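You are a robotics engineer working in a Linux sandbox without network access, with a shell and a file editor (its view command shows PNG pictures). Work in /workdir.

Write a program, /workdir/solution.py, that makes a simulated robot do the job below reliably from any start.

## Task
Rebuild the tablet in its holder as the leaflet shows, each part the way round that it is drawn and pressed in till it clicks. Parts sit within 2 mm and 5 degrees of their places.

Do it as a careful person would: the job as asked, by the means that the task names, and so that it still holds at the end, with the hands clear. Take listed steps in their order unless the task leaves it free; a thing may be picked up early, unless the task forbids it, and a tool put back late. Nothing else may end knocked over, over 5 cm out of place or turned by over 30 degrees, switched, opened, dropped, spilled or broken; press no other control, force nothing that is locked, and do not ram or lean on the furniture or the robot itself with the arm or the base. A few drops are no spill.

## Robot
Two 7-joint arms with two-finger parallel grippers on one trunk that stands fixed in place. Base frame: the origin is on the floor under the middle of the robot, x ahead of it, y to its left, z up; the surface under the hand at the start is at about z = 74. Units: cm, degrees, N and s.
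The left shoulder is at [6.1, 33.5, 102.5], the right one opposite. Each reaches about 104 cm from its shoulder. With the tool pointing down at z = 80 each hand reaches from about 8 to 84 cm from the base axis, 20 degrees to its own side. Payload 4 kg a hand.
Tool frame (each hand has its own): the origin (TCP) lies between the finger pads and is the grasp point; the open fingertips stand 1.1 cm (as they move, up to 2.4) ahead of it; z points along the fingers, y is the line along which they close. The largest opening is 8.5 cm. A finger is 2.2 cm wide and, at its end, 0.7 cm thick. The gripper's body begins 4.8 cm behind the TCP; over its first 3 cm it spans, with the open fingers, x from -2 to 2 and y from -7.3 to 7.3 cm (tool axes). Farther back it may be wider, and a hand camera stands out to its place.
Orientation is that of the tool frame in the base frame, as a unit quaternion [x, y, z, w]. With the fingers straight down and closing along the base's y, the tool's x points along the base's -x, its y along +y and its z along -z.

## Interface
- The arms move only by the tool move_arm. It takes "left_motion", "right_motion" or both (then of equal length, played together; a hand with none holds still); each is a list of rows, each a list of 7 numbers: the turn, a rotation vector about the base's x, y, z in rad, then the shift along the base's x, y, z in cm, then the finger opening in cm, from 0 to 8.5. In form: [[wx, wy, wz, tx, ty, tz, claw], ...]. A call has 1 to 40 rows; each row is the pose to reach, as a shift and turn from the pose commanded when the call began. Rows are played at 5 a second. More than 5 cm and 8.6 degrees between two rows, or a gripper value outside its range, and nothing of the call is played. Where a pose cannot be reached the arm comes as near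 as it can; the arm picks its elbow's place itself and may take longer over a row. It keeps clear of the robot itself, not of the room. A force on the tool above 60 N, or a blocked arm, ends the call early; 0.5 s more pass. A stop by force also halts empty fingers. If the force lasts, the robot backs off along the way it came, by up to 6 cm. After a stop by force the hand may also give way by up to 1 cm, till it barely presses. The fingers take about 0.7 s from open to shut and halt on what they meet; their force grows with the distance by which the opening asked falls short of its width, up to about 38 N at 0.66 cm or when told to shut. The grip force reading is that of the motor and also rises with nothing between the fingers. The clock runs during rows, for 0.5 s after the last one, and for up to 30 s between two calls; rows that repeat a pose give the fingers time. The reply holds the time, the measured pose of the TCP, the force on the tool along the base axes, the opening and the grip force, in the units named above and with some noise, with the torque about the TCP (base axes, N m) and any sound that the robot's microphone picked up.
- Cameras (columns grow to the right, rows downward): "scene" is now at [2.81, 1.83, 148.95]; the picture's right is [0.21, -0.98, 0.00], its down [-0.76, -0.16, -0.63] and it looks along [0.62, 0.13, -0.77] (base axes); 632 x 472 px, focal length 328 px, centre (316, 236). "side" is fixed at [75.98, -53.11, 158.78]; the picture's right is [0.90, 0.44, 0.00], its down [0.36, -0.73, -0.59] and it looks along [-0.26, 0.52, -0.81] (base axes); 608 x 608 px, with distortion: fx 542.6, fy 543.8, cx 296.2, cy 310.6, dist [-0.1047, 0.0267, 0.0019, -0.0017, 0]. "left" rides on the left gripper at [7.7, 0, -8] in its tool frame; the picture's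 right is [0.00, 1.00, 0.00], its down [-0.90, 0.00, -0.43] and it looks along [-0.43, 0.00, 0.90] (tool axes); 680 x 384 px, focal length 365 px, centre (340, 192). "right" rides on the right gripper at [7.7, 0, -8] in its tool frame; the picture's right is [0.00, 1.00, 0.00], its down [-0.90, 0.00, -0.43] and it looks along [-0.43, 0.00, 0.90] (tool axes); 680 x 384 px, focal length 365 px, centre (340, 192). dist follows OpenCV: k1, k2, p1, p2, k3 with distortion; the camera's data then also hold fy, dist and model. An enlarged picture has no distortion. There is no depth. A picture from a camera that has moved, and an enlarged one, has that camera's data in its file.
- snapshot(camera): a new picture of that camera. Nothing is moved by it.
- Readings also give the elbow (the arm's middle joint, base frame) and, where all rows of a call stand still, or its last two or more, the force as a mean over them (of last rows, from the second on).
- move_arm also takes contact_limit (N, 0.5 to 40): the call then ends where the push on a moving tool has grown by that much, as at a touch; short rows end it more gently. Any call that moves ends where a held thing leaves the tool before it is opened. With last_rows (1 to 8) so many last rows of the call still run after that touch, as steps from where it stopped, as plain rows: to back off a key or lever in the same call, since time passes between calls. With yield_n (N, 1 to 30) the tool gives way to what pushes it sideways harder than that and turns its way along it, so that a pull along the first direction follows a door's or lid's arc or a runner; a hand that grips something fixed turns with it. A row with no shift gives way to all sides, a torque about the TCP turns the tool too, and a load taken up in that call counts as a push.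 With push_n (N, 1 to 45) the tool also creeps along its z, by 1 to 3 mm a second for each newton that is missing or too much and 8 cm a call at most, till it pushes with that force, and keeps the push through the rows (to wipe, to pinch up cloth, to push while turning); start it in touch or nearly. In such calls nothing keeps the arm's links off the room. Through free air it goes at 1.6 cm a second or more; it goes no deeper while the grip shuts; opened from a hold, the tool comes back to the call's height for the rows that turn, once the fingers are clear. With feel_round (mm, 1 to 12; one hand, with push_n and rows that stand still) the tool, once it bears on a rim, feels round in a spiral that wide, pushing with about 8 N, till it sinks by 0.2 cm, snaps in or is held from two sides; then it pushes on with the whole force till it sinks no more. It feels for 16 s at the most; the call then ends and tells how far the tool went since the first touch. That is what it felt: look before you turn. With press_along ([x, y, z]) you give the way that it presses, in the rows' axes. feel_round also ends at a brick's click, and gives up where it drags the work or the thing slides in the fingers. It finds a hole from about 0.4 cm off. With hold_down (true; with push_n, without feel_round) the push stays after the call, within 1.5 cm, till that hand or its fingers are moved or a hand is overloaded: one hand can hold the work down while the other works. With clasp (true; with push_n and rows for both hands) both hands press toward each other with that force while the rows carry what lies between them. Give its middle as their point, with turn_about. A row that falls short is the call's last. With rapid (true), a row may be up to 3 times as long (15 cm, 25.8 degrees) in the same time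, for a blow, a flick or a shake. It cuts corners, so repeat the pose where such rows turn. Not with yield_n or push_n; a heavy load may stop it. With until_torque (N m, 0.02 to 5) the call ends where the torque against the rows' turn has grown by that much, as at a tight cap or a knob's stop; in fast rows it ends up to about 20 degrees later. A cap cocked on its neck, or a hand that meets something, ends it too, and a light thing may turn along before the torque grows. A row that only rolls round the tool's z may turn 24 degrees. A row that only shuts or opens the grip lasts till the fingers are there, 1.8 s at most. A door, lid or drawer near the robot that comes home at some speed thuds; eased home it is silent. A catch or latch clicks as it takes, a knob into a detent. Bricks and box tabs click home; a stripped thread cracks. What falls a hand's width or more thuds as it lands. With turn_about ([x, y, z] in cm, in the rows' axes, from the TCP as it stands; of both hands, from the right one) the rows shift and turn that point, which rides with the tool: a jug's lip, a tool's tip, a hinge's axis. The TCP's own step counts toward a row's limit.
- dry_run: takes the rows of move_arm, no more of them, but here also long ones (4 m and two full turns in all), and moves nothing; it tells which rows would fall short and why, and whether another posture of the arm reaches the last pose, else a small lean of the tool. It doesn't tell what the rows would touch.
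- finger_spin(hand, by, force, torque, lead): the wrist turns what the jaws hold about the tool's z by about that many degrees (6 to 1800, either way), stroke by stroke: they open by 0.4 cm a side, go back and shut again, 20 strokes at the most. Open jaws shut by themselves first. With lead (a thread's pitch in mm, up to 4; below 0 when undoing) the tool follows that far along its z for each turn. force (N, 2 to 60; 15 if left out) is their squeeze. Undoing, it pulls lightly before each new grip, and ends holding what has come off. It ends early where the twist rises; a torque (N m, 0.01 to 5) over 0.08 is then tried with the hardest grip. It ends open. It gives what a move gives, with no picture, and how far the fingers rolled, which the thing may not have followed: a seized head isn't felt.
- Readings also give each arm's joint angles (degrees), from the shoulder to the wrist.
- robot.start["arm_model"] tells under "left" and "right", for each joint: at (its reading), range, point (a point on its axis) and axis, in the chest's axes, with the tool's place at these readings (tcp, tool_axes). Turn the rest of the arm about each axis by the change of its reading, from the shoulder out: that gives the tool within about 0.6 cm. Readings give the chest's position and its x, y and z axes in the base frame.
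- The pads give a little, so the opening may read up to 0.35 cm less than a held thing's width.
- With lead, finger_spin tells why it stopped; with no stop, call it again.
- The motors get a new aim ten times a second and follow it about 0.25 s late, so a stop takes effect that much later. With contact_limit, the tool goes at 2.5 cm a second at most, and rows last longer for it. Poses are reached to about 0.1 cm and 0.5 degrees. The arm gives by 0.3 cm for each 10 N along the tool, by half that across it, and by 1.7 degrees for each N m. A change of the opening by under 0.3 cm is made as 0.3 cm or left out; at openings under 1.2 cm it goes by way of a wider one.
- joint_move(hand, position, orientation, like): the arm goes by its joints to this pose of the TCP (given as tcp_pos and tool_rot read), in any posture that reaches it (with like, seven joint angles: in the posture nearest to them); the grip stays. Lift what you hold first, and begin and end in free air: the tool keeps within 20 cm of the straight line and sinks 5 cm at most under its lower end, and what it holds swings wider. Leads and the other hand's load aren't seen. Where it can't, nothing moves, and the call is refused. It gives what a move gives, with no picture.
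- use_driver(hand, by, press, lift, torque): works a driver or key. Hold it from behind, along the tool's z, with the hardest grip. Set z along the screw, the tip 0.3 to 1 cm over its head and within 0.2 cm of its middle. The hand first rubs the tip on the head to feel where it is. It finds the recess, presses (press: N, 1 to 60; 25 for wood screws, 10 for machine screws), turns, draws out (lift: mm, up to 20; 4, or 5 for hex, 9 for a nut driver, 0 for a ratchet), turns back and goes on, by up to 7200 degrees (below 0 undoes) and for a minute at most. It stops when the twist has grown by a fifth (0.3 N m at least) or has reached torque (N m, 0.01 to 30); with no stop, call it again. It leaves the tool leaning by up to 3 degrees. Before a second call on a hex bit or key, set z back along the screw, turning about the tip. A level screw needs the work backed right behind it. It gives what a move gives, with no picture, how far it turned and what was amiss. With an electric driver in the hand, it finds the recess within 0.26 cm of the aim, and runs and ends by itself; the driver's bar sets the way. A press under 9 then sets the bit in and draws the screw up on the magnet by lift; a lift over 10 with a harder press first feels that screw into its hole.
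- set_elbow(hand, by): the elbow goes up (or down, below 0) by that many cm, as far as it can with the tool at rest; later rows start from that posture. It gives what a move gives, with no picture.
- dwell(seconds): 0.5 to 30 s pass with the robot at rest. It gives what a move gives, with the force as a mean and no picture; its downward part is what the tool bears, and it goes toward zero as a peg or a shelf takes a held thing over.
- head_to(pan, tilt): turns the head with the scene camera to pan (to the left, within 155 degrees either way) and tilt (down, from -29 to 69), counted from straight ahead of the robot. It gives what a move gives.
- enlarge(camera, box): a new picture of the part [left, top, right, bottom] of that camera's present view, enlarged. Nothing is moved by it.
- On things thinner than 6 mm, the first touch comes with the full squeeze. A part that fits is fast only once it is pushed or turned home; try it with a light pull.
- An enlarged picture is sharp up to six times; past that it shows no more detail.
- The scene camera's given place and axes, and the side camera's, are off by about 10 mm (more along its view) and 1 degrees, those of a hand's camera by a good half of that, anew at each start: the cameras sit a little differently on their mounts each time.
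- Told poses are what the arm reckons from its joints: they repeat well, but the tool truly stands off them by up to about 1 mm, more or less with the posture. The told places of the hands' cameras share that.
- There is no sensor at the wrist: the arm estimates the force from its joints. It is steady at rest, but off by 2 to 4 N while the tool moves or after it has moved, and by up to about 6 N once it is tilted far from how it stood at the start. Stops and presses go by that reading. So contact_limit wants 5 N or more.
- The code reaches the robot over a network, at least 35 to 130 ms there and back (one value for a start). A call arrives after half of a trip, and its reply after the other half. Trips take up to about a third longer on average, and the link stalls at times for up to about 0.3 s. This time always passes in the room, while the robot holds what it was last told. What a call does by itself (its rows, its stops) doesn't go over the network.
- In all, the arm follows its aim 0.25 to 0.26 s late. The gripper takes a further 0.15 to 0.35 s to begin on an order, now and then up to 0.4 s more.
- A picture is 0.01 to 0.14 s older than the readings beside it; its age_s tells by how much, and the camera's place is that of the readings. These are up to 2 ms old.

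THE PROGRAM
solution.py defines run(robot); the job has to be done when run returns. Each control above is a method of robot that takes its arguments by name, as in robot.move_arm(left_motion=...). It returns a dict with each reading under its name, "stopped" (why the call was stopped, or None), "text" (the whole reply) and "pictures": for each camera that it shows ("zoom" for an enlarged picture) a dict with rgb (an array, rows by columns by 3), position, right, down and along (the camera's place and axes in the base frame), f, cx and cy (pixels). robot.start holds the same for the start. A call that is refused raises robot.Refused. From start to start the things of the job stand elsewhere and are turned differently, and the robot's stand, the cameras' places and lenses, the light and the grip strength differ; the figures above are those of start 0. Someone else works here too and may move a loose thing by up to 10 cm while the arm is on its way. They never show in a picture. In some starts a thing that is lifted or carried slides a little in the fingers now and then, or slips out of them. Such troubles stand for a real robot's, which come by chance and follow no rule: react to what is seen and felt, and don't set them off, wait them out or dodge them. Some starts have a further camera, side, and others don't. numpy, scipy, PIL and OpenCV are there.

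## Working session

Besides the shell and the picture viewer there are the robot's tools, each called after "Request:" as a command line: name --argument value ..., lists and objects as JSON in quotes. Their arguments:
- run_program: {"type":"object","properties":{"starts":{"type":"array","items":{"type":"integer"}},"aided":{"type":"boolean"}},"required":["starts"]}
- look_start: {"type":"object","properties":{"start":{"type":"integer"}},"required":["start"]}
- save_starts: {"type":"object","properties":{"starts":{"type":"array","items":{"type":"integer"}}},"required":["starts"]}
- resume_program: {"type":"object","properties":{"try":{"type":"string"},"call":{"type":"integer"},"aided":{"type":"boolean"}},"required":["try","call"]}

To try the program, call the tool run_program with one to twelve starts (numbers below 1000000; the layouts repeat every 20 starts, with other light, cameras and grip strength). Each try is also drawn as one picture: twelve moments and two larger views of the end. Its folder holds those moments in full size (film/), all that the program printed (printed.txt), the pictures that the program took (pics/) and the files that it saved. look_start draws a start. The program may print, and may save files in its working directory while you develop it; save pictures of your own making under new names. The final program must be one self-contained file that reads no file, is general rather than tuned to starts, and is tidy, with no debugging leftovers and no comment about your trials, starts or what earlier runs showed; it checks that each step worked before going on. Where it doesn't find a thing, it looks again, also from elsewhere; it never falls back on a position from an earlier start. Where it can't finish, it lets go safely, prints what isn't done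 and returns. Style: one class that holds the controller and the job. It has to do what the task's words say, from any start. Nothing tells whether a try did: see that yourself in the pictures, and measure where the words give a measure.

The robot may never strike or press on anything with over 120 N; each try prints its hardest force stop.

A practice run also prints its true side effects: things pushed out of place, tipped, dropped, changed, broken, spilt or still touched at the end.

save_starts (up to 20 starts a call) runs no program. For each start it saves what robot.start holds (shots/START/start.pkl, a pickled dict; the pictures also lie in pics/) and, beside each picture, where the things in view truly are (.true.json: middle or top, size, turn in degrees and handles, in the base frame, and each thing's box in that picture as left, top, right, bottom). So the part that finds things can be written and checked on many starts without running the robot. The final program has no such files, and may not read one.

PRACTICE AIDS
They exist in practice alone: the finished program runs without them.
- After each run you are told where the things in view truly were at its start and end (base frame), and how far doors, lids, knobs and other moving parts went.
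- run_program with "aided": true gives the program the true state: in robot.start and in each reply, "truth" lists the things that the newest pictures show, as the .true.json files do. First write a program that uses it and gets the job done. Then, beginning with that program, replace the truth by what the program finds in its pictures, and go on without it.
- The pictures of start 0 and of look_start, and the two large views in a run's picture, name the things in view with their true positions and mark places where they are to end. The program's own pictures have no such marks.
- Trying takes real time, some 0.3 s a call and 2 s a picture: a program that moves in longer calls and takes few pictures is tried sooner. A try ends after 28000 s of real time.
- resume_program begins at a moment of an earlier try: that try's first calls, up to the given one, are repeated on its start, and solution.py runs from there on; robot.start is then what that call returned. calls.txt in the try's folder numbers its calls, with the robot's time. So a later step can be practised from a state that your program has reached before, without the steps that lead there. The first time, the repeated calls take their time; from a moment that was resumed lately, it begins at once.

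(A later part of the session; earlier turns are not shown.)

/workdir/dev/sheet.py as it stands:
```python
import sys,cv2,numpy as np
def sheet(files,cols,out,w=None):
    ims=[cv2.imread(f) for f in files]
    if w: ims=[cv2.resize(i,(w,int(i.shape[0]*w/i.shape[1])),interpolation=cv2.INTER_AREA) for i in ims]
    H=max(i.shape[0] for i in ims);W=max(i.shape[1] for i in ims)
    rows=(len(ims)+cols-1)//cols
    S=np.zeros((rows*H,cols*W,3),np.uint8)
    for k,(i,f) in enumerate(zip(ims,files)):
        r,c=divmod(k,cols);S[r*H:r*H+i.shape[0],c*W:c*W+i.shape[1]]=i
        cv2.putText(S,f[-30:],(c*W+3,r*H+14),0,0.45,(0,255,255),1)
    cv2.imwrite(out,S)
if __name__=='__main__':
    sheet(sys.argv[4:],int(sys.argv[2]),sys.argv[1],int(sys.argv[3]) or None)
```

View /workdir/dev/a.png

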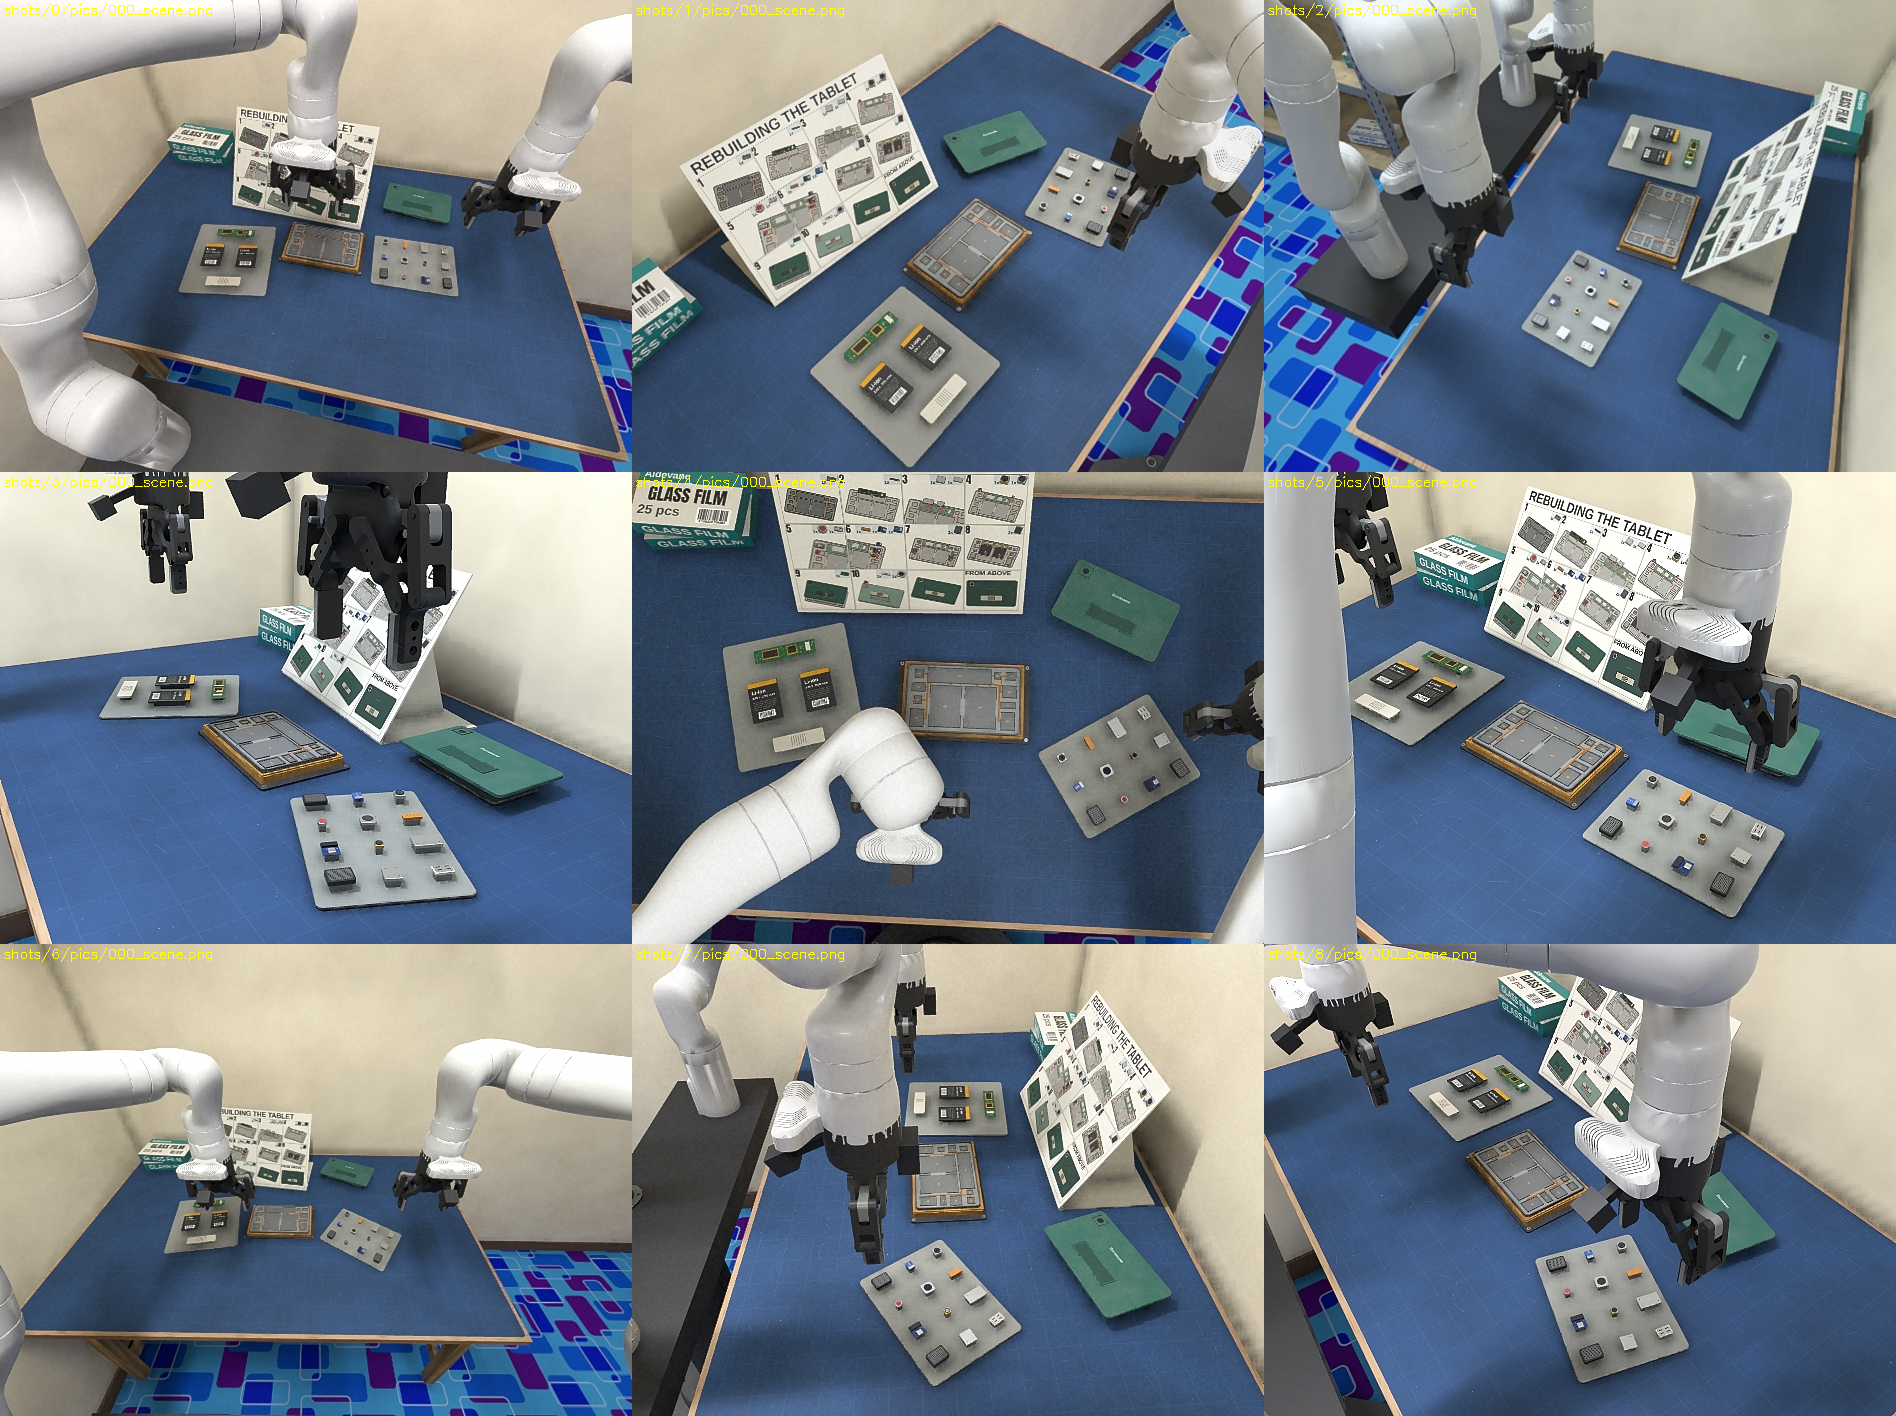

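View /workdir/dev/b.png

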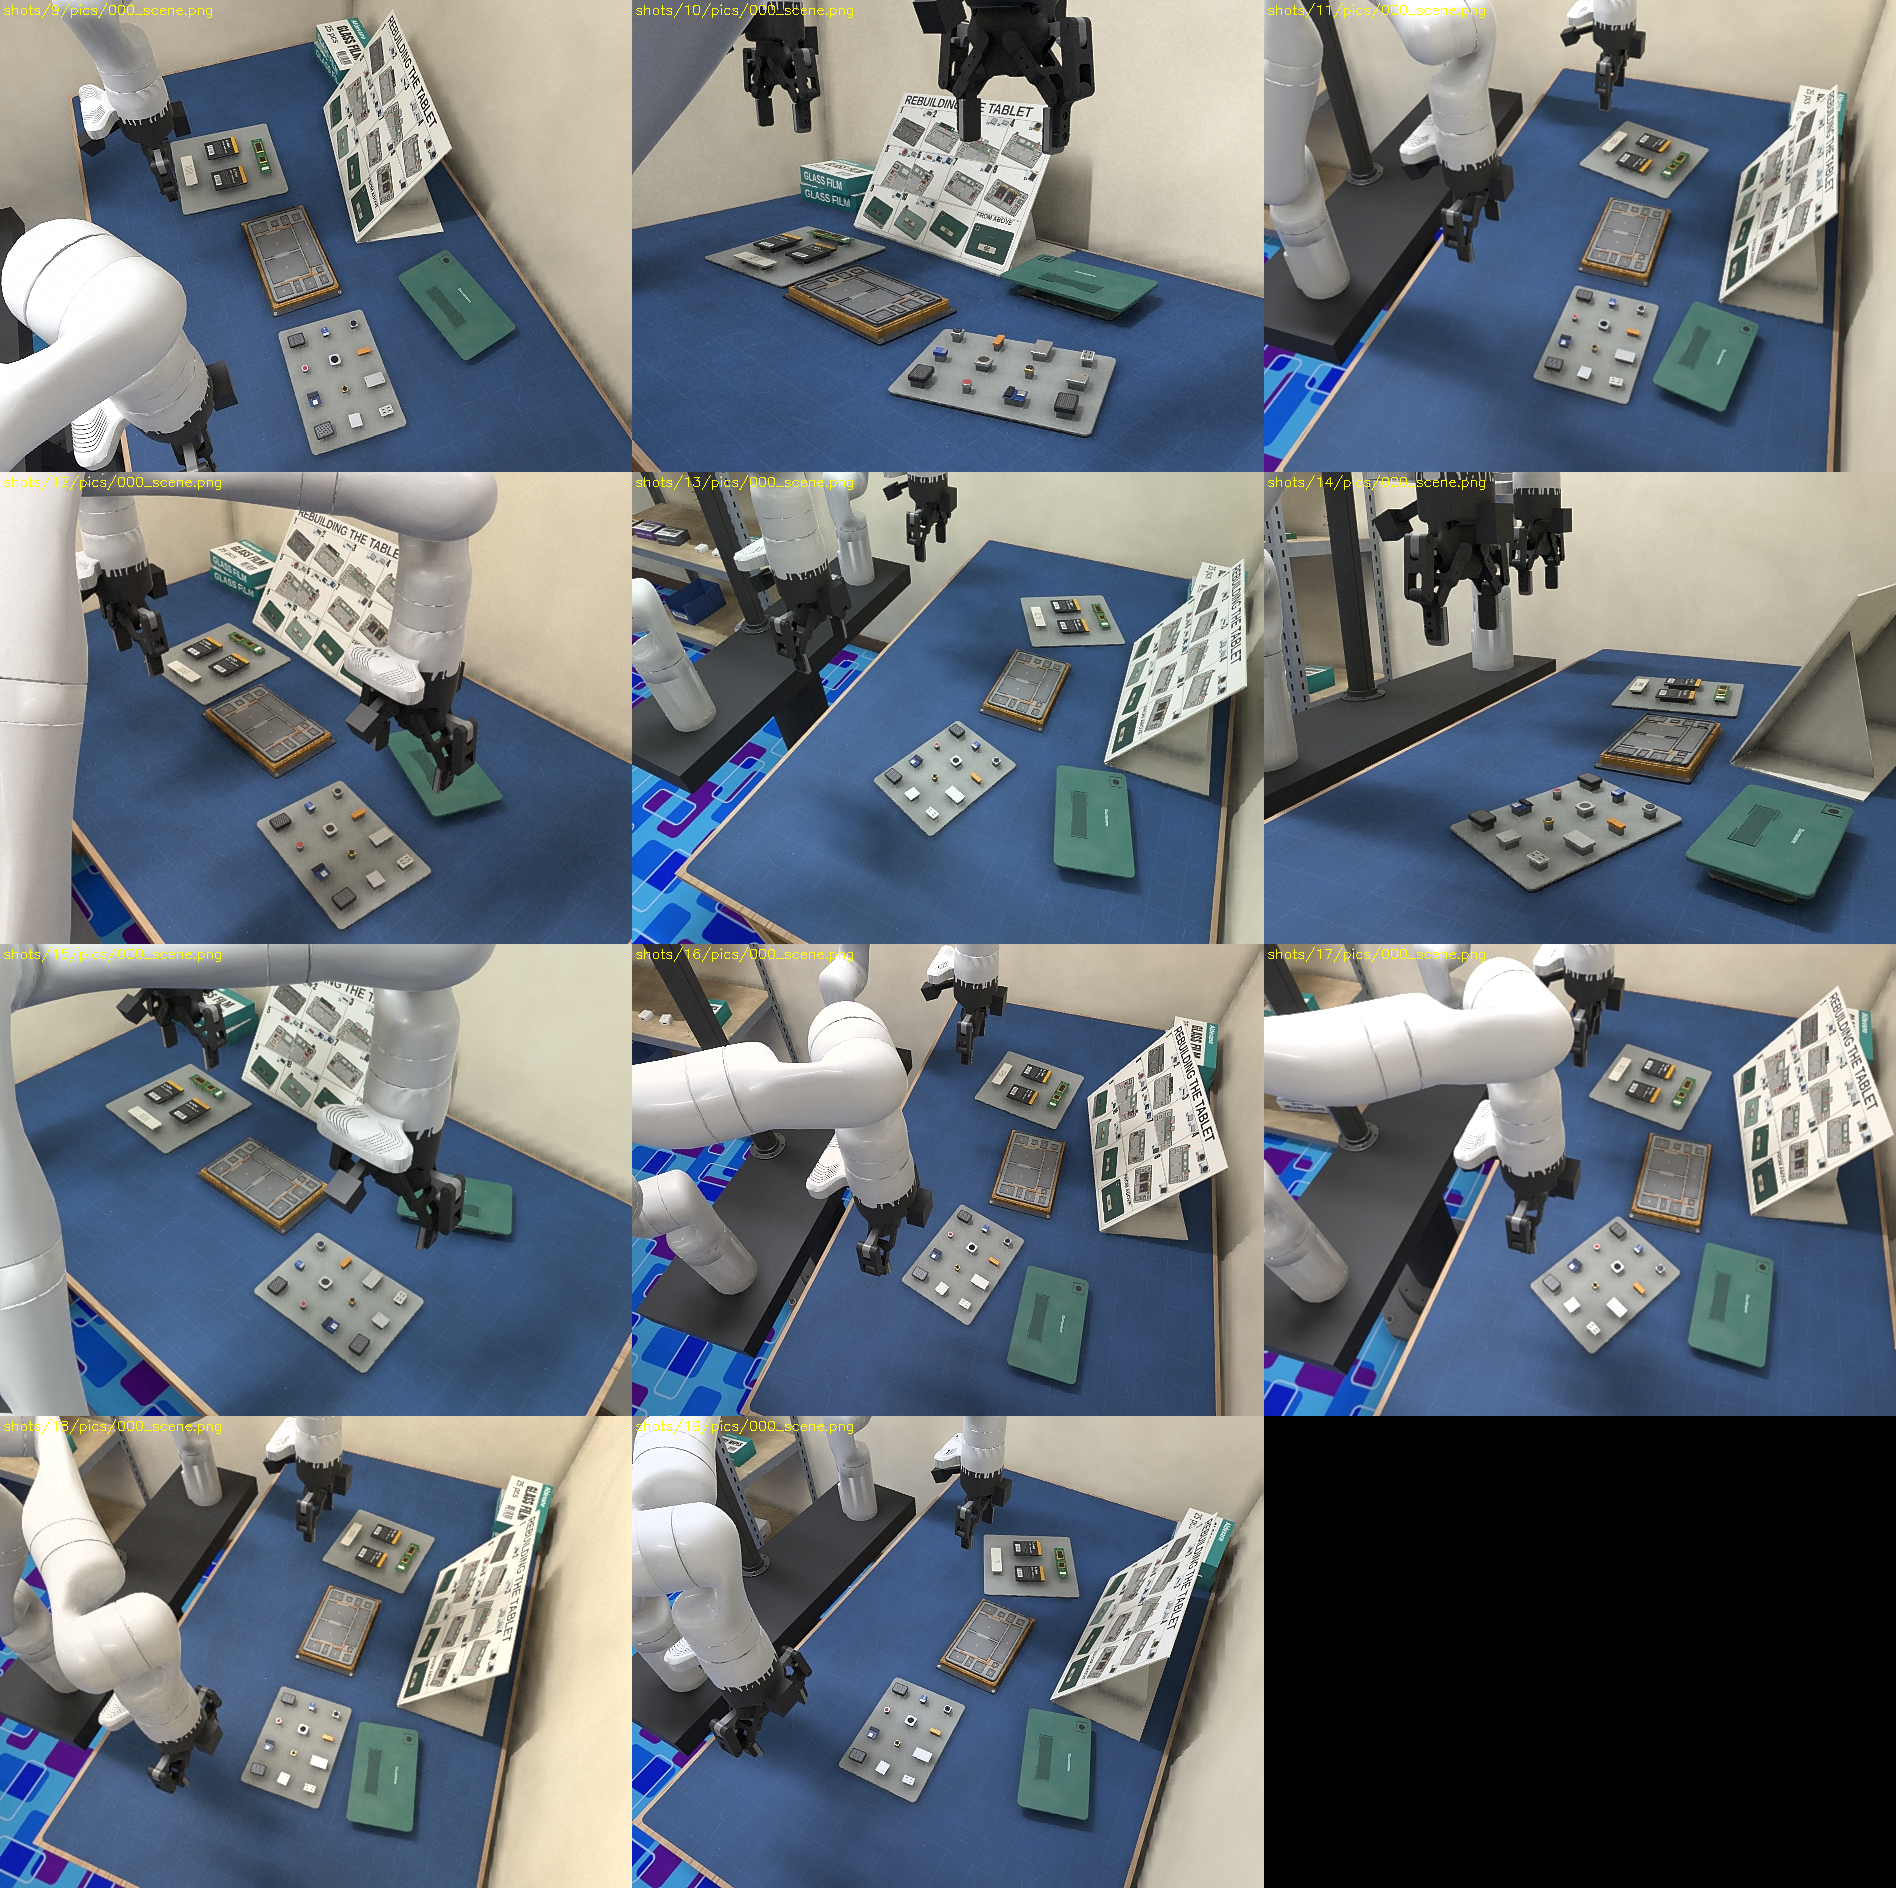

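```bash
cd /workdir; python3 -c "
import json,pickle
for s in range(20):
    d=pickle.load(open(f'shots/{s}/start.pkl','rb'))
    t=json.load(open(f'shots/{s}/pics/000_scene.true.json'))['things']
    print(s,d['left_tcp_pos'],d['right_tcp_pos'],d['left_tool_rot'],d['chest position'][2],d.get('head pan, tilt'),{k:(p['rgb'].shape[:2],p['f'],'dist' in p) for k,p in d['pictures'].items() if k in ('left','right')})
    print('   ',[(x['name'][:4],x['centre'][:2],x['yaw']) for x in t if x['name'] in ('main board','back cover','large camera','loudspeaker')], len(t), t[0]['foot_top_z'])
"
```

```text
0 [44.39, 11.99, 107.44] [49.53, -22.27, 103.7] [0.0, 1.0, 0.0, 0.0] 102.47 [12.2, 50.6] {'right': ((384, 680), 364.8, False), 'left': ((384, 680), 364.8, False)}
    [('main', [59.0, 38.5], -80.0), ('larg', [65.0, -5.4], -91.0), ('loud', [53.8, -5.7], -88.0), ('loud', [54.2, -22.5], -85.0), ('back', [82.5, -14.1], -96.0)] 16 [75.5, 75.9]
1 [37.6, -0.89, 109.51] [44.71, -43.93, 103.16] [-0.001, 1.0, 0.0, 0.0] 102.49 None {'right': ((384, 680), 364.8, False), 'left': ((384, 680), 364.8, False)}
    [('main', [66.3, 23.0], -91.0), ('larg', [59.7, -21.0], -83.0), ('loud', [48.6, -23.0], -79.0), ('loud', [51.6, -39.5], -77.0), ('back', [78.3, -28.9], -114.0)] 16 [75.5, 75.9]
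2 [37.57, 2.5, 101.71] [42.89, -41.98, 109.85] [-0.001, 1.0, 0.0, 0.0] 102.48 None {'right': ((384, 680), 364.8, False), 'left': ((384, 680), 364.8, False)}
    [('main', [60.8, 27.7], -87.0), ('larg', [58.1, -18.1], -100.0), ('loud', [47.0, -16.7], -96.0), ('loud', [44.9, -33.3], -94.0), ('back', [82.1, -26.7], -102.0)] 16 [75.5, 75.9]
3 [52.49, 13.92, 100.34] [48.86, -39.26, 104.44] [0.0, 1.0, 0.0, 0.0] 102.48 None {'right': ((384, 680), 364.8, False), 'left': ((384, 680), 364.8, False)}
    [('main', [68.0, 34.2], -115.0), ('larg', [71.6, -17.3], -115.0), ('loud', [61.2, -13.1], -111.0), ('loud', [54.9, -28.7], -109.0), ('back', [86.9, -15.6], -90.0)] 16 [75.5, 75.9]
4 [37.48, 2.56, 100.89] [48.2, -37.26, 106.64] [0.001, 1.0, 0.0, 0.0] 102.49 None {'right': ((384, 680), 364.8, False), 'left': ((384, 680), 364.8, False)}
    [('main', [67.8, 30.0], -75.0), ('larg', [50.1, -20.5], -62.0), ('loud', [40.5, -26.3], -58.0), ('loud', [49.2, -40.6], -56.0), ('back', [77.6, -30.0], -116.0)] 16 [75.5, 75.9]
5 [45.43, 7.18, 108.54] [50.68, -36.97, 103.41] [-0.001, 1.0, 0.0, 0.0] 102.5 None {'right': ((384, 680), 364.8, False), 'left': ((384, 680), 364.8, False)}
    [('main', [72.8, 27.2], -88.0), ('larg', [68.2, -21.5], -91.0), ('loud', [57.0, -21.8], -88.0), ('loud', [57.4, -38.6], -85.0), ('back', [85.6, -28.1], -85.0)] 16 [75.5, 75.9]
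6 [50.04, 21.1, 102.74] [48.55, -24.48, 105.28] [0.0, 1.0, 0.0, 0.0] 102.48 [0.6, 40.8] {'right': ((384, 680), 364.8, False), 'left': ((384, 680), 364.8, False)}
    [('main', [77.4, 39.7], -81.0), ('larg', [73.0, -11.7], -125.0), ('loud', [63.5, -5.7], -122.0), ('loud', [54.5, -19.9], -119.0), ('back', [96.5, -13.5], -114.0)] 16 [75.5, 75.9]
7 [53.69, 8.45, 99.64] [50.14, -38.6, 104.09] [-0.001, 1.0, 0.0, 0.0] 102.48 None {'right': ((384, 680), 364.8, False), 'left': ((384, 680), 364.8, False)}
    [('main', [72.1, 28.0], -94.0), ('larg', [57.4, -18.7], -61.0), ('loud', [47.8, -24.5], -58.0), ('loud', [56.6, -38.9], -55.0), ('back', [85.7, -23.4], -73.0)] 16 [75.5, 75.9]
8 [37.63, 0.97, 102.1] [50.5, -47.79, 104.85] [-0.001, 1.0, 0.0, 0.0] 102.47 None {'right': ((384, 680), 364.8, False), 'left': ((384, 680), 364.8, False)}
    [('main', [73.4, 26.0], -88.0), ('larg', [63.3, -27.5], -109.0), ('loud', [52.5, -24.4], -105.0), ('loud', [47.8, -40.5], -103.0), ('back', [80.7, -30.1], -102.0)] 16 [75.5, 75.9]
9 [52.09, 15.54, 103.97] [48.12, -25.33, 107.64] [-0.001, 1.0, 0.0, 0.0] 102.49 None {'right': ((384, 680), 364.8, False), 'left': ((384, 680), 364.8, False)}
    [('main', [72.7, 40.2], -94.0), ('larg', [76.3, -7.1], -96.0), ('loud', [65.1, -6.5], -92.0), ('loud', [64.1, -23.2], -90.0), ('back', [95.9, -10.2], -79.0)] 16 [75.5, 75.9]
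10 [51.61, 17.0, 101.89] [48.35, -24.74, 104.83] [0.0, 1.0, 0.0, 0.0] 102.46 None {'right': ((384, 680), 364.8, False), 'left': ((384, 680), 364.8, False)}
    [('main', [73.3, 40.0], -84.0), ('larg', [60.0, -6.9], -70.0), ('loud', [49.7, -11.1], -67.0), ('loud', [56.0, -26.7], -65.0), ('back', [83.3, -9.5], -85.0)] 16 [75.5, 75.9]
11 [54.33, 1.71, 106.02] [47.07, -41.48, 106.21] [0.0, 1.0, 0.0, 0.0] 102.49 None {'right': ((384, 680), 364.8, False), 'left': ((384, 680), 364.8, False)}
    [('main', [64.4, 24.6], -105.0), ('larg', [67.7, -22.2], -93.0), ('loud', [56.5, -22.1], -90.0), ('loud', [56.3, -38.9], -87.0), ('back', [81.3, -29.4], -100.0)] 16 [75.5, 75.9]
12 [37.64, 0.68, 101.1] [50.55, -39.05, 100.32] [-0.001, 1.0, 0.0, 0.0] 102.48 None {'right': ((384, 680), 364.8, False), 'left': ((384, 680), 364.8, False)}
    [('main', [74.3, 28.1], -87.0), ('larg', [57.4, -20.4], -100.0), ('loud', [46.3, -19.0], -96.0), ('loud', [44.2, -35.7], -94.0), ('back', [73.9, -28.3], -114.0)] 16 [75.5, 75.9]
13 [45.14, 8.73, 103.14] [45.89, -29.11, 103.53] [-0.001, 1.0, 0.0, 0.0] 102.48 None {'right': ((384, 680), 364.8, False), 'left': ((384, 680), 364.8, False)}
    [('main', [78.6, 41.5], -62.0), ('larg', [71.8, -17.2], -114.0), ('loud', [61.4, -13.2], -110.0), ('loud', [55.4, -28.9], -108.0), ('back', [91.7, -22.3], -75.0)] 16 [75.5, 75.9]
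14 [37.55, -2.16, 98.94] [48.6, -39.51, 98.98] [-0.001, 1.0, 0.0, 0.0] 102.49 None {'right': ((384, 680), 364.8, False), 'left': ((384, 680), 364.8, False)}
    [('main', [63.0, 27.6], -84.0), ('larg', [65.4, -27.2], -119.0), ('loud', [55.3, -22.3], -115.0), ('loud', [48.0, -37.4], -113.0), ('back', [80.2, -29.2], -99.0)] 16 [75.5, 75.9]
15 [54.3, -0.37, 108.23] [45.57, -42.86, 109.82] [0.0, 1.0, 0.0, -0.001] 102.47 None {'right': ((384, 680), 364.8, False), 'left': ((384, 680), 364.8, False)}
    [('main', [78.3, 28.2], -93.0), ('larg', [59.5, -22.3], -92.0), ('loud', [48.3, -22.5], -88.0), ('loud', [48.6, -39.3], -86.0), ('back', [83.5, -34.7], -63.0)] 16 [75.5, 75.9]
16 [44.04, 13.17, 107.65] [45.2, -30.26, 107.71] [0.0, 1.0, 0.0, -0.001] 102.48 None {'right': ((384, 680), 364.8, False), 'left': ((384, 680), 364.8, False)}
    [('main', [62.3, 39.1], -101.0), ('larg', [59.4, -9.0], -110.0), ('loud', [48.7, -5.7], -106.0), ('loud', [43.8, -21.8], -104.0), ('back', [71.1, -23.8], -89.0)] 16 [75.5, 75.9]
17 [45.43, 7.26, 105.53] [47.57, -26.33, 102.89] [-0.001, 1.0, 0.0, 0.0] 102.48 None {'right': ((384, 680), 364.8, False), 'left': ((384, 680), 364.8, False)}
    [('main', [63.4, 33.2], -102.0), ('larg', [65.9, -15.3], -126.0), ('loud', [56.5, -9.2], -122.0), ('loud', [47.3, -23.2], -120.0), ('back', [79.1, -18.5], -92.0)] 16 [75.5, 75.9]
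18 [54.31, 1.26, 108.1] [52.24, -44.18, 100.9] [-0.001, 1.0, 0.0, 0.0] 102.48 None {'right': ((384, 680), 364.8, False), 'left': ((384, 680), 364.8, False)}
    [('main', [69.4, 29.7], -98.0), ('larg', [67.1, -20.5], -91.0), ('loud', [55.9, -20.9], -87.0), ('loud', [56.3, -37.6], -85.0), ('back', [80.5, -29.5], -79.0)] 16 [75.5, 75.9]
19 [53.02, 11.89, 100.68] [48.15, -40.18, 102.39] [0.0, 1.0, 0.0, 0.0] 102.48 None {'right': ((384, 680), 364.8, False), 'left': ((384, 680), 364.8, False)}
    [('main', [65.3, 39.6], -63.0), ('larg', [60.6, -13.7], -90.0), ('loud', [49.5, -14.3], -86.0), ('loud', [50.4, -31.1], -84.0), ('back', [84.3, -13.9], -73.0)] 16 [75.5, 75.9]
```

```bash
cd /workdir; cat > dev/base.py <<'E'
import numpy as np, cv2, pickle
from scipy.spatial.transform import Rotation as Rot
DOWN=Rot.from_quat([0,1,0,0])
class B:
    def __init__(s,robot):
        s.r=robot; s.last=robot.start
        s.pos={h:np.array(robot.start[h+'_tcp_pos'],float) for h in('left','right')}
        s.rot={h:Rot.from_quat(robot.start[h+'_tool_rot']) for h in('left','right')}
        s.claw={h:8.5 for h in('left','right')}
    def go(s,h,p=None,R=None,claw=None,step=4.0,hold=0,**kw):
        p=s.pos[h] if p is None else np.array(p,float); R=s.rot[h] if R is None else R
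        claw=s.claw[h] if claw is None else claw
        d=p-s.pos[h]; w=(R*s.rot[h].inv()).as_rotvec()
        n=int(max(1,np.ceil(np.linalg.norm(d)/step),np.ceil(np.degrees(np.linalg.norm(w))/8)))
        rows=[[*(w*k/n),*(d*k/n),claw] for k in list(range(1,n+1))+[n]*hold]
        s.last=s.r.move_arm(**{h+'_motion':[[float(x) for x in r] for r in rows]},**kw)
        s.pos[h]=p; s.rot[h]=R; s.claw[h]=claw
        if s.last['stopped']:
            s.pos[h]=np.array(s.last[h+'_tcp_pos']); s.rot[h]=Rot.from_quat(s.last[h+'_tool_rot'])
        return s.last
E
cat dev/base.py > solution.py; cat >> solution.py <<'E'
def run(robot):
    b=B(robot)
    print([a for a in dir(robot) if not a.startswith('_')])
    r=b.go('left',[58,12,103],Rot.from_euler('y',-25,degrees=True)*DOWN)
    print(r['text']); print(r.keys(), r['pictures'].keys())
    r=robot.snapshot(camera='left'); print(r['text'])
    for y in (0,128,256):
        for x in (110,260,410):
            r=robot.enlarge(camera='left',box=[x,y,x+170,y+128])
    print(r['text'],{k:(v.shape if k=='rgb' else v) for k,v in r['pictures']['zoom'].items()})
E
```

```text
(no output)
```

Request:
run_program --starts '[0]' --aided true

```text
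start 0: the program ran to its end; ended at 3 s after 11 calls; force stops 0; side effects: none; picture: runs/002_start0/film.png
truly, at the start (base frame, cm): main board middle [59.0, 38.5, 75.7], turned -80.0 degrees; large camera middle [65.0, -5.4, 75.8], turned -91.0 degrees; small camera middle [59.6, -16.7, 75.8], turned -92.0 degrees; card reader middle [65.4, -22.2, 75.7], turned 5.0 degrees; vibration motor middle [53.9, -11.3, 75.7], turned -87.0 degrees; headphone socket middle [59.4, -5.5, 75.8], turned -86.0 degrees; charging board middle [54.0, -16.9, 75.7], turned -87.0 degrees; antenna module middle [65.1, -11.0, 75.7], turned 1.0 degrees; loudspeaker middle [53.8, -5.7, 75.8], turned -88.0 degrees; loudspeaker middle [54.2, -22.5, 75.8], turned -85.0 degrees; tablet battery middle [49.7, 41.8, 75.7], turned -79.0 degrees; tablet battery middle [51.3, 32.3, 75.7], turned -79.0 degrees; wide shield middle [65.2, -16.6, 75.7], turned 2.0 degrees; small shield middle [59.8, -22.3, 75.7], turned -92.0 degrees; back cover middle [82.5, -14.1, 77.0], turned -96.0 degrees; camera window middle [59.5, -11.1, 75.7], turned -91.0 degrees
truly, at the end (base frame, cm): main board middle [59.0, 38.5, 75.7], turned -80.0 degrees; large camera middle [65.0, -5.4, 75.8], turned -91.0 degrees; small camera middle [59.6, -16.7, 75.8], turned -92.0 degrees; card reader middle [65.4, -22.2, 75.7], turned 5.0 degrees; vibration motor middle [53.9, -11.3, 75.7], turned -87.0 degrees; headphone socket middle [59.4, -5.5, 75.8], turned -86.0 degrees; charging board middle [54.0, -16.9, 75.7], turned -87.0 degrees; antenna module middle [65.1, -11.0, 75.7], turned 1.0 degrees; loudspeaker middle [53.8, -5.7, 75.8], turned -88.0 degrees; loudspeaker middle [54.2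, -22.5, 75.8], turned -85.0 degrees; tablet battery middle [49.7, 41.8, 75.7], turned -79.0 degrees; tablet battery middle [51.3, 32.3, 75.7], turned -79.0 degrees; wide shield middle [65.2, -16.6, 75.7], turned 2.0 degrees; small shield middle [59.8, -22.3, 75.7], turned -92.0 degrees; back cover middle [82.5, -14.1, 77.0], turned -96.0 degrees; camera window middle [59.5, -11.1, 75.7], turned -91.0 degrees
['Refused', 'start']
time_s: 1.4
left_tcp_pos: [58.05, 11.93, 103.04]
left_tool_rot: [0.003, 0.977, 0.0, 0.215]
left_force: [0.0, 1.9, -1.0]
left_torque: [-0.31, -0.03, 0.03]
left_grip_width: 8.52
left_grip_force: 0.0
left_joint angles: [11.4, 22.7, -24.3, 88.7, 28.6, 52.0, 133.8]
left_elbow: [21.79, 30.42, 141.4]
right_tcp_pos: [49.52, -22.27, 103.7]
right_tool_rot: [-0.001, 1.0, 0.0, 0.0]
right_force: [0.2, 0.3, -0.3]
right_torque: [-0.24, -0.04, 0.01]
right_grip_width: 8.52
right_grip_force: 0.0
right_joint angles: [-23.4, 32.1, -62.8, 82.4, 28.5, 82.5, 140.8]
right_elbow: [25.71, -42.49, 138.39]
left joints allow a turn about the tool's z of: [60.0, -360.0]
chest position: [0.0, 0.01, 102.47]
chest axes: [[1.0, 0.0, 0.0], [0.0, 1.0, 0.0], [0.0, 0.0, 1.0]]
head pan, tilt: [12.2, 50.6]
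dict_keys(['stopped', 'text', 'time_s', 'left_tcp_pos', 'left_tool_rot', 'left_force', 'left_torque', 'left_grip_width', 'left_grip_force', 'left_joint angles', 'left_elbow', 'right_tcp_pos', 'right_tool_rot', 'right_force', 'right_torque', 'right_grip_width', 'right_grip_force', 'right_joint angles', 'right_elbow', "left joints allow a turn about the tool's z of", 'chest position', 'chest axes', 'head pan, tilt', 'truth', 'pictures']) dict_keys([])
taken
3.00 times; it has an f, cx and cy of its own {'position': array([ 47.74,  11.96, 106.98]), 'right': array([0.0035, 1.    , 0.0018]), 'down': array([ 0.6347, -0.0036,  0.7727]), 'along': array([ 0.7727, -0.0016, -0.6347]), 'f': 1094.4, 'cx': -125.0, 'cy': -192.0, 'age_s': 0.077, 'rgb': (384, 680, 3)}
```

```bash
cd /workdir; ls runs/002_start0 runs/002_start0/pics; cat runs/002_start0/calls.txt; python3 dev/sheet.py dev/a.png 3 0 $(ls runs/002_start0/pics/*zoom*.png)
```

```text
runs/002_start0:
calls.txt
film
film.png
pics
printed.txt
solution.py

runs/002_start0/pics:
000_left.json
000_left.png
000_right.json
000_right.png
000_scene.json
000_scene.png
000_side.json
000_side.png
002_left.json
002_left.png
003_zoom.json
003_zoom.png
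004_zoom.json
004_zoom.png
005_zoom.json
005_zoom.png
006_zoom.json
006_zoom.png
007_zoom.json
007_zoom.png
008_zoom.json
008_zoom.png
009_zoom.json
009_zoom.png
010_zoom.json
010_zoom.png
011_zoom.json
011_zoom.png
1 1.4 s move_arm
2 1.6 s snapshot
3 1.7 s enlarge
4 1.9 s enlarge
5 2.1 s enlarge
6 2.2 s enlarge
7 2.4 s enlarge
8 2.5 s enlarge
9 2.6 s enlarge
10 2.8 s enlarge
11 3.0 s enlarge
```

View /workdir/dev/a.png

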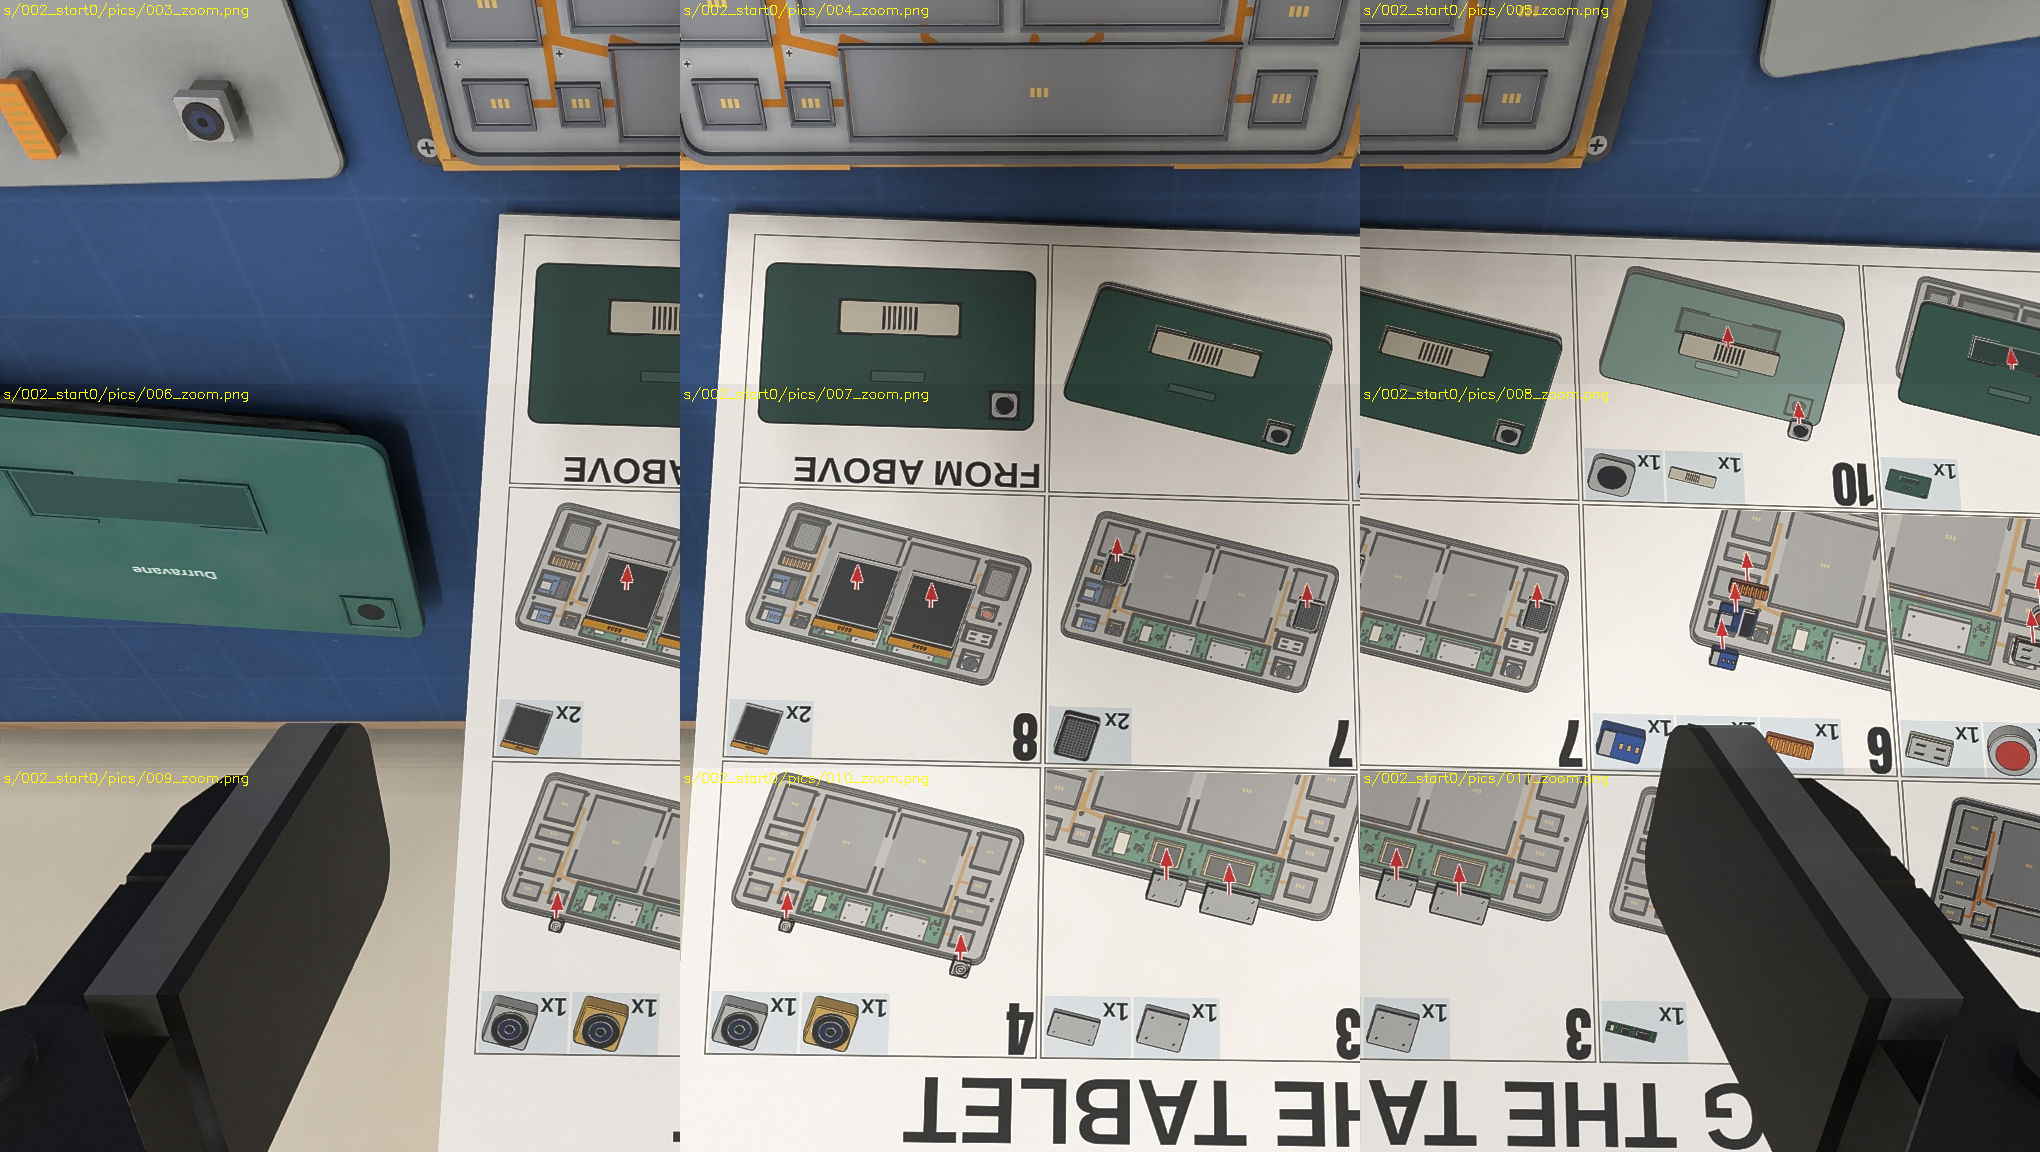

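```bash
cd /workdir; cat dev/base.py > solution.py; cat >> solution.py <<'E'
def mosaic(robot,cam,box,z,name):
    w,h=680/z,384/z
    x0,y0,x1,y1=box
    nx=int(np.ceil((x1-x0)/w)); ny=int(np.ceil((y1-y0)/h))
    M=np.zeros((ny*384,nx*680,3),np.uint8); cam0=None
    for j in range(ny):
        for i in range(nx):
            p=robot.enlarge(camera=cam,box=[x0+i*w,y0+j*h,x0+(i+1)*w,y0+(j+1)*h])['pictures']['zoom']
            if cam0 is None: cam0=dict(p)
            M[j*384:(j+1)*384,i*680:(i+1)*680]=p['rgb']
    cam0['rgb']=M
    pickle.dump(cam0,open(name+'.pkl','wb'))
    cv2.imwrite(name+'.png',M[:,:,::-1])
def run(robot):
    b=B(robot)
    r=b.go('left',[60,12,106],Rot.from_euler('y',-45,degrees=True)*DOWN)
    robot.snapshot(camera='left')
    mosaic(robot,'left',[170,0,510,256],6,'leaflet')
    T=Rot.from_euler('y',25.5,degrees=True)*DOWN
    r=b.go('left',[56,12,100],DOWN)
    r=b.go('left',[56,13,88],T)
    robot.snapshot(camera='left')
    mosaic(robot,'left',[0,0,680,384],3,'tablet')
    r=b.go('left',[50,38,88],T)
    mosaic(robot,'left',[0,0,680,384],3,'big')
    r=b.go('right',[57,-14,88],T)
    mosaic(robot,'right',[0,0,680,384],3,'small')
    r=b.go('right',[78,-14,92],DOWN)
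    mosaic(robot,'right',[0,0,680,384],2,'cover')
E
```

```text
(no output)
```

Request:
run_program --starts '[0]' --aided true

```text
start 0: the program ran to its end; ended at 19 s after 51 calls; force stops 0; side effects: none; picture: runs/003_start0/film.png
truly, at the start (base frame, cm): main board middle [59.0, 38.5, 75.7], turned -80.0 degrees; large camera middle [65.0, -5.4, 75.8], turned -91.0 degrees; small camera middle [59.6, -16.7, 75.8], turned -92.0 degrees; card reader middle [65.4, -22.2, 75.7], turned 5.0 degrees; vibration motor middle [53.9, -11.3, 75.7], turned -87.0 degrees; headphone socket middle [59.4, -5.5, 75.8], turned -86.0 degrees; charging board middle [54.0, -16.9, 75.7], turned -87.0 degrees; antenna module middle [65.1, -11.0, 75.7], turned 1.0 degrees; loudspeaker middle [53.8, -5.7, 75.8], turned -88.0 degrees; loudspeaker middle [54.2, -22.5, 75.8], turned -85.0 degrees; tablet battery middle [49.7, 41.8, 75.7], turned -79.0 degrees; tablet battery middle [51.3, 32.3, 75.7], turned -79.0 degrees; wide shield middle [65.2, -16.6, 75.7], turned 2.0 degrees; small shield middle [59.8, -22.3, 75.7], turned -92.0 degrees; back cover middle [82.5, -14.1, 77.0], turned -96.0 degrees; camera window middle [59.5, -11.1, 75.7], turned -91.0 degrees
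truly, at the end (base frame, cm): main board middle [59.0, 38.5, 75.7], turned -80.0 degrees; large camera middle [65.0, -5.4, 75.8], turned -91.0 degrees; small camera middle [59.6, -16.7, 75.8], turned -92.0 degrees; card reader middle [65.4, -22.2, 75.7], turned 5.0 degrees; vibration motor middle [53.9, -11.3, 75.7], turned -87.0 degrees; headphone socket middle [59.4, -5.5, 75.8], turned -86.0 degrees; charging board middle [54.0, -16.9, 75.7], turned -87.0 degrees; antenna module middle [65.1, -11.0, 75.7], turned 1.0 degrees; loudspeaker middle [53.8, -5.7, 75.8], turned -88.0 degrees; loudspeaker middle [54.2, -22.5, 75.8], turned -85.0 degrees; tablet battery middle [49.7, 41.8, 75.7], turned -79.0 degrees; tablet battery middle [51.3, 32.3, 75.7], turned -79.0 degrees; wide shield middle [65.2, -16.6, 75.7], turned 2.0 degrees; small shield middle [59.8, -22.3, 75.7], turned -92.0 degrees; back cover middle [82.5, -14.1, 77.0], turned -96.0 degrees; camera window middle [59.5, -11.1, 75.7], turned -91.0 degrees
```

```bash
cd /workdir; ls runs/003_start0; python3 -c "
import cv2
m=cv2.imread('runs/003_start0/leaflet.png')[::-1,::-1]
print(m.shape)
cv2.imwrite('dev/a.png',m)
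"
```

```text
big.pkl
big.png
calls.txt
cover.pkl
cover.png
film
film.png
leaflet.pkl
leaflet.png
pics
printed.txt
small.pkl
small.png
solution.py
tablet.pkl
tablet.png
(1536, 2040, 3)
```

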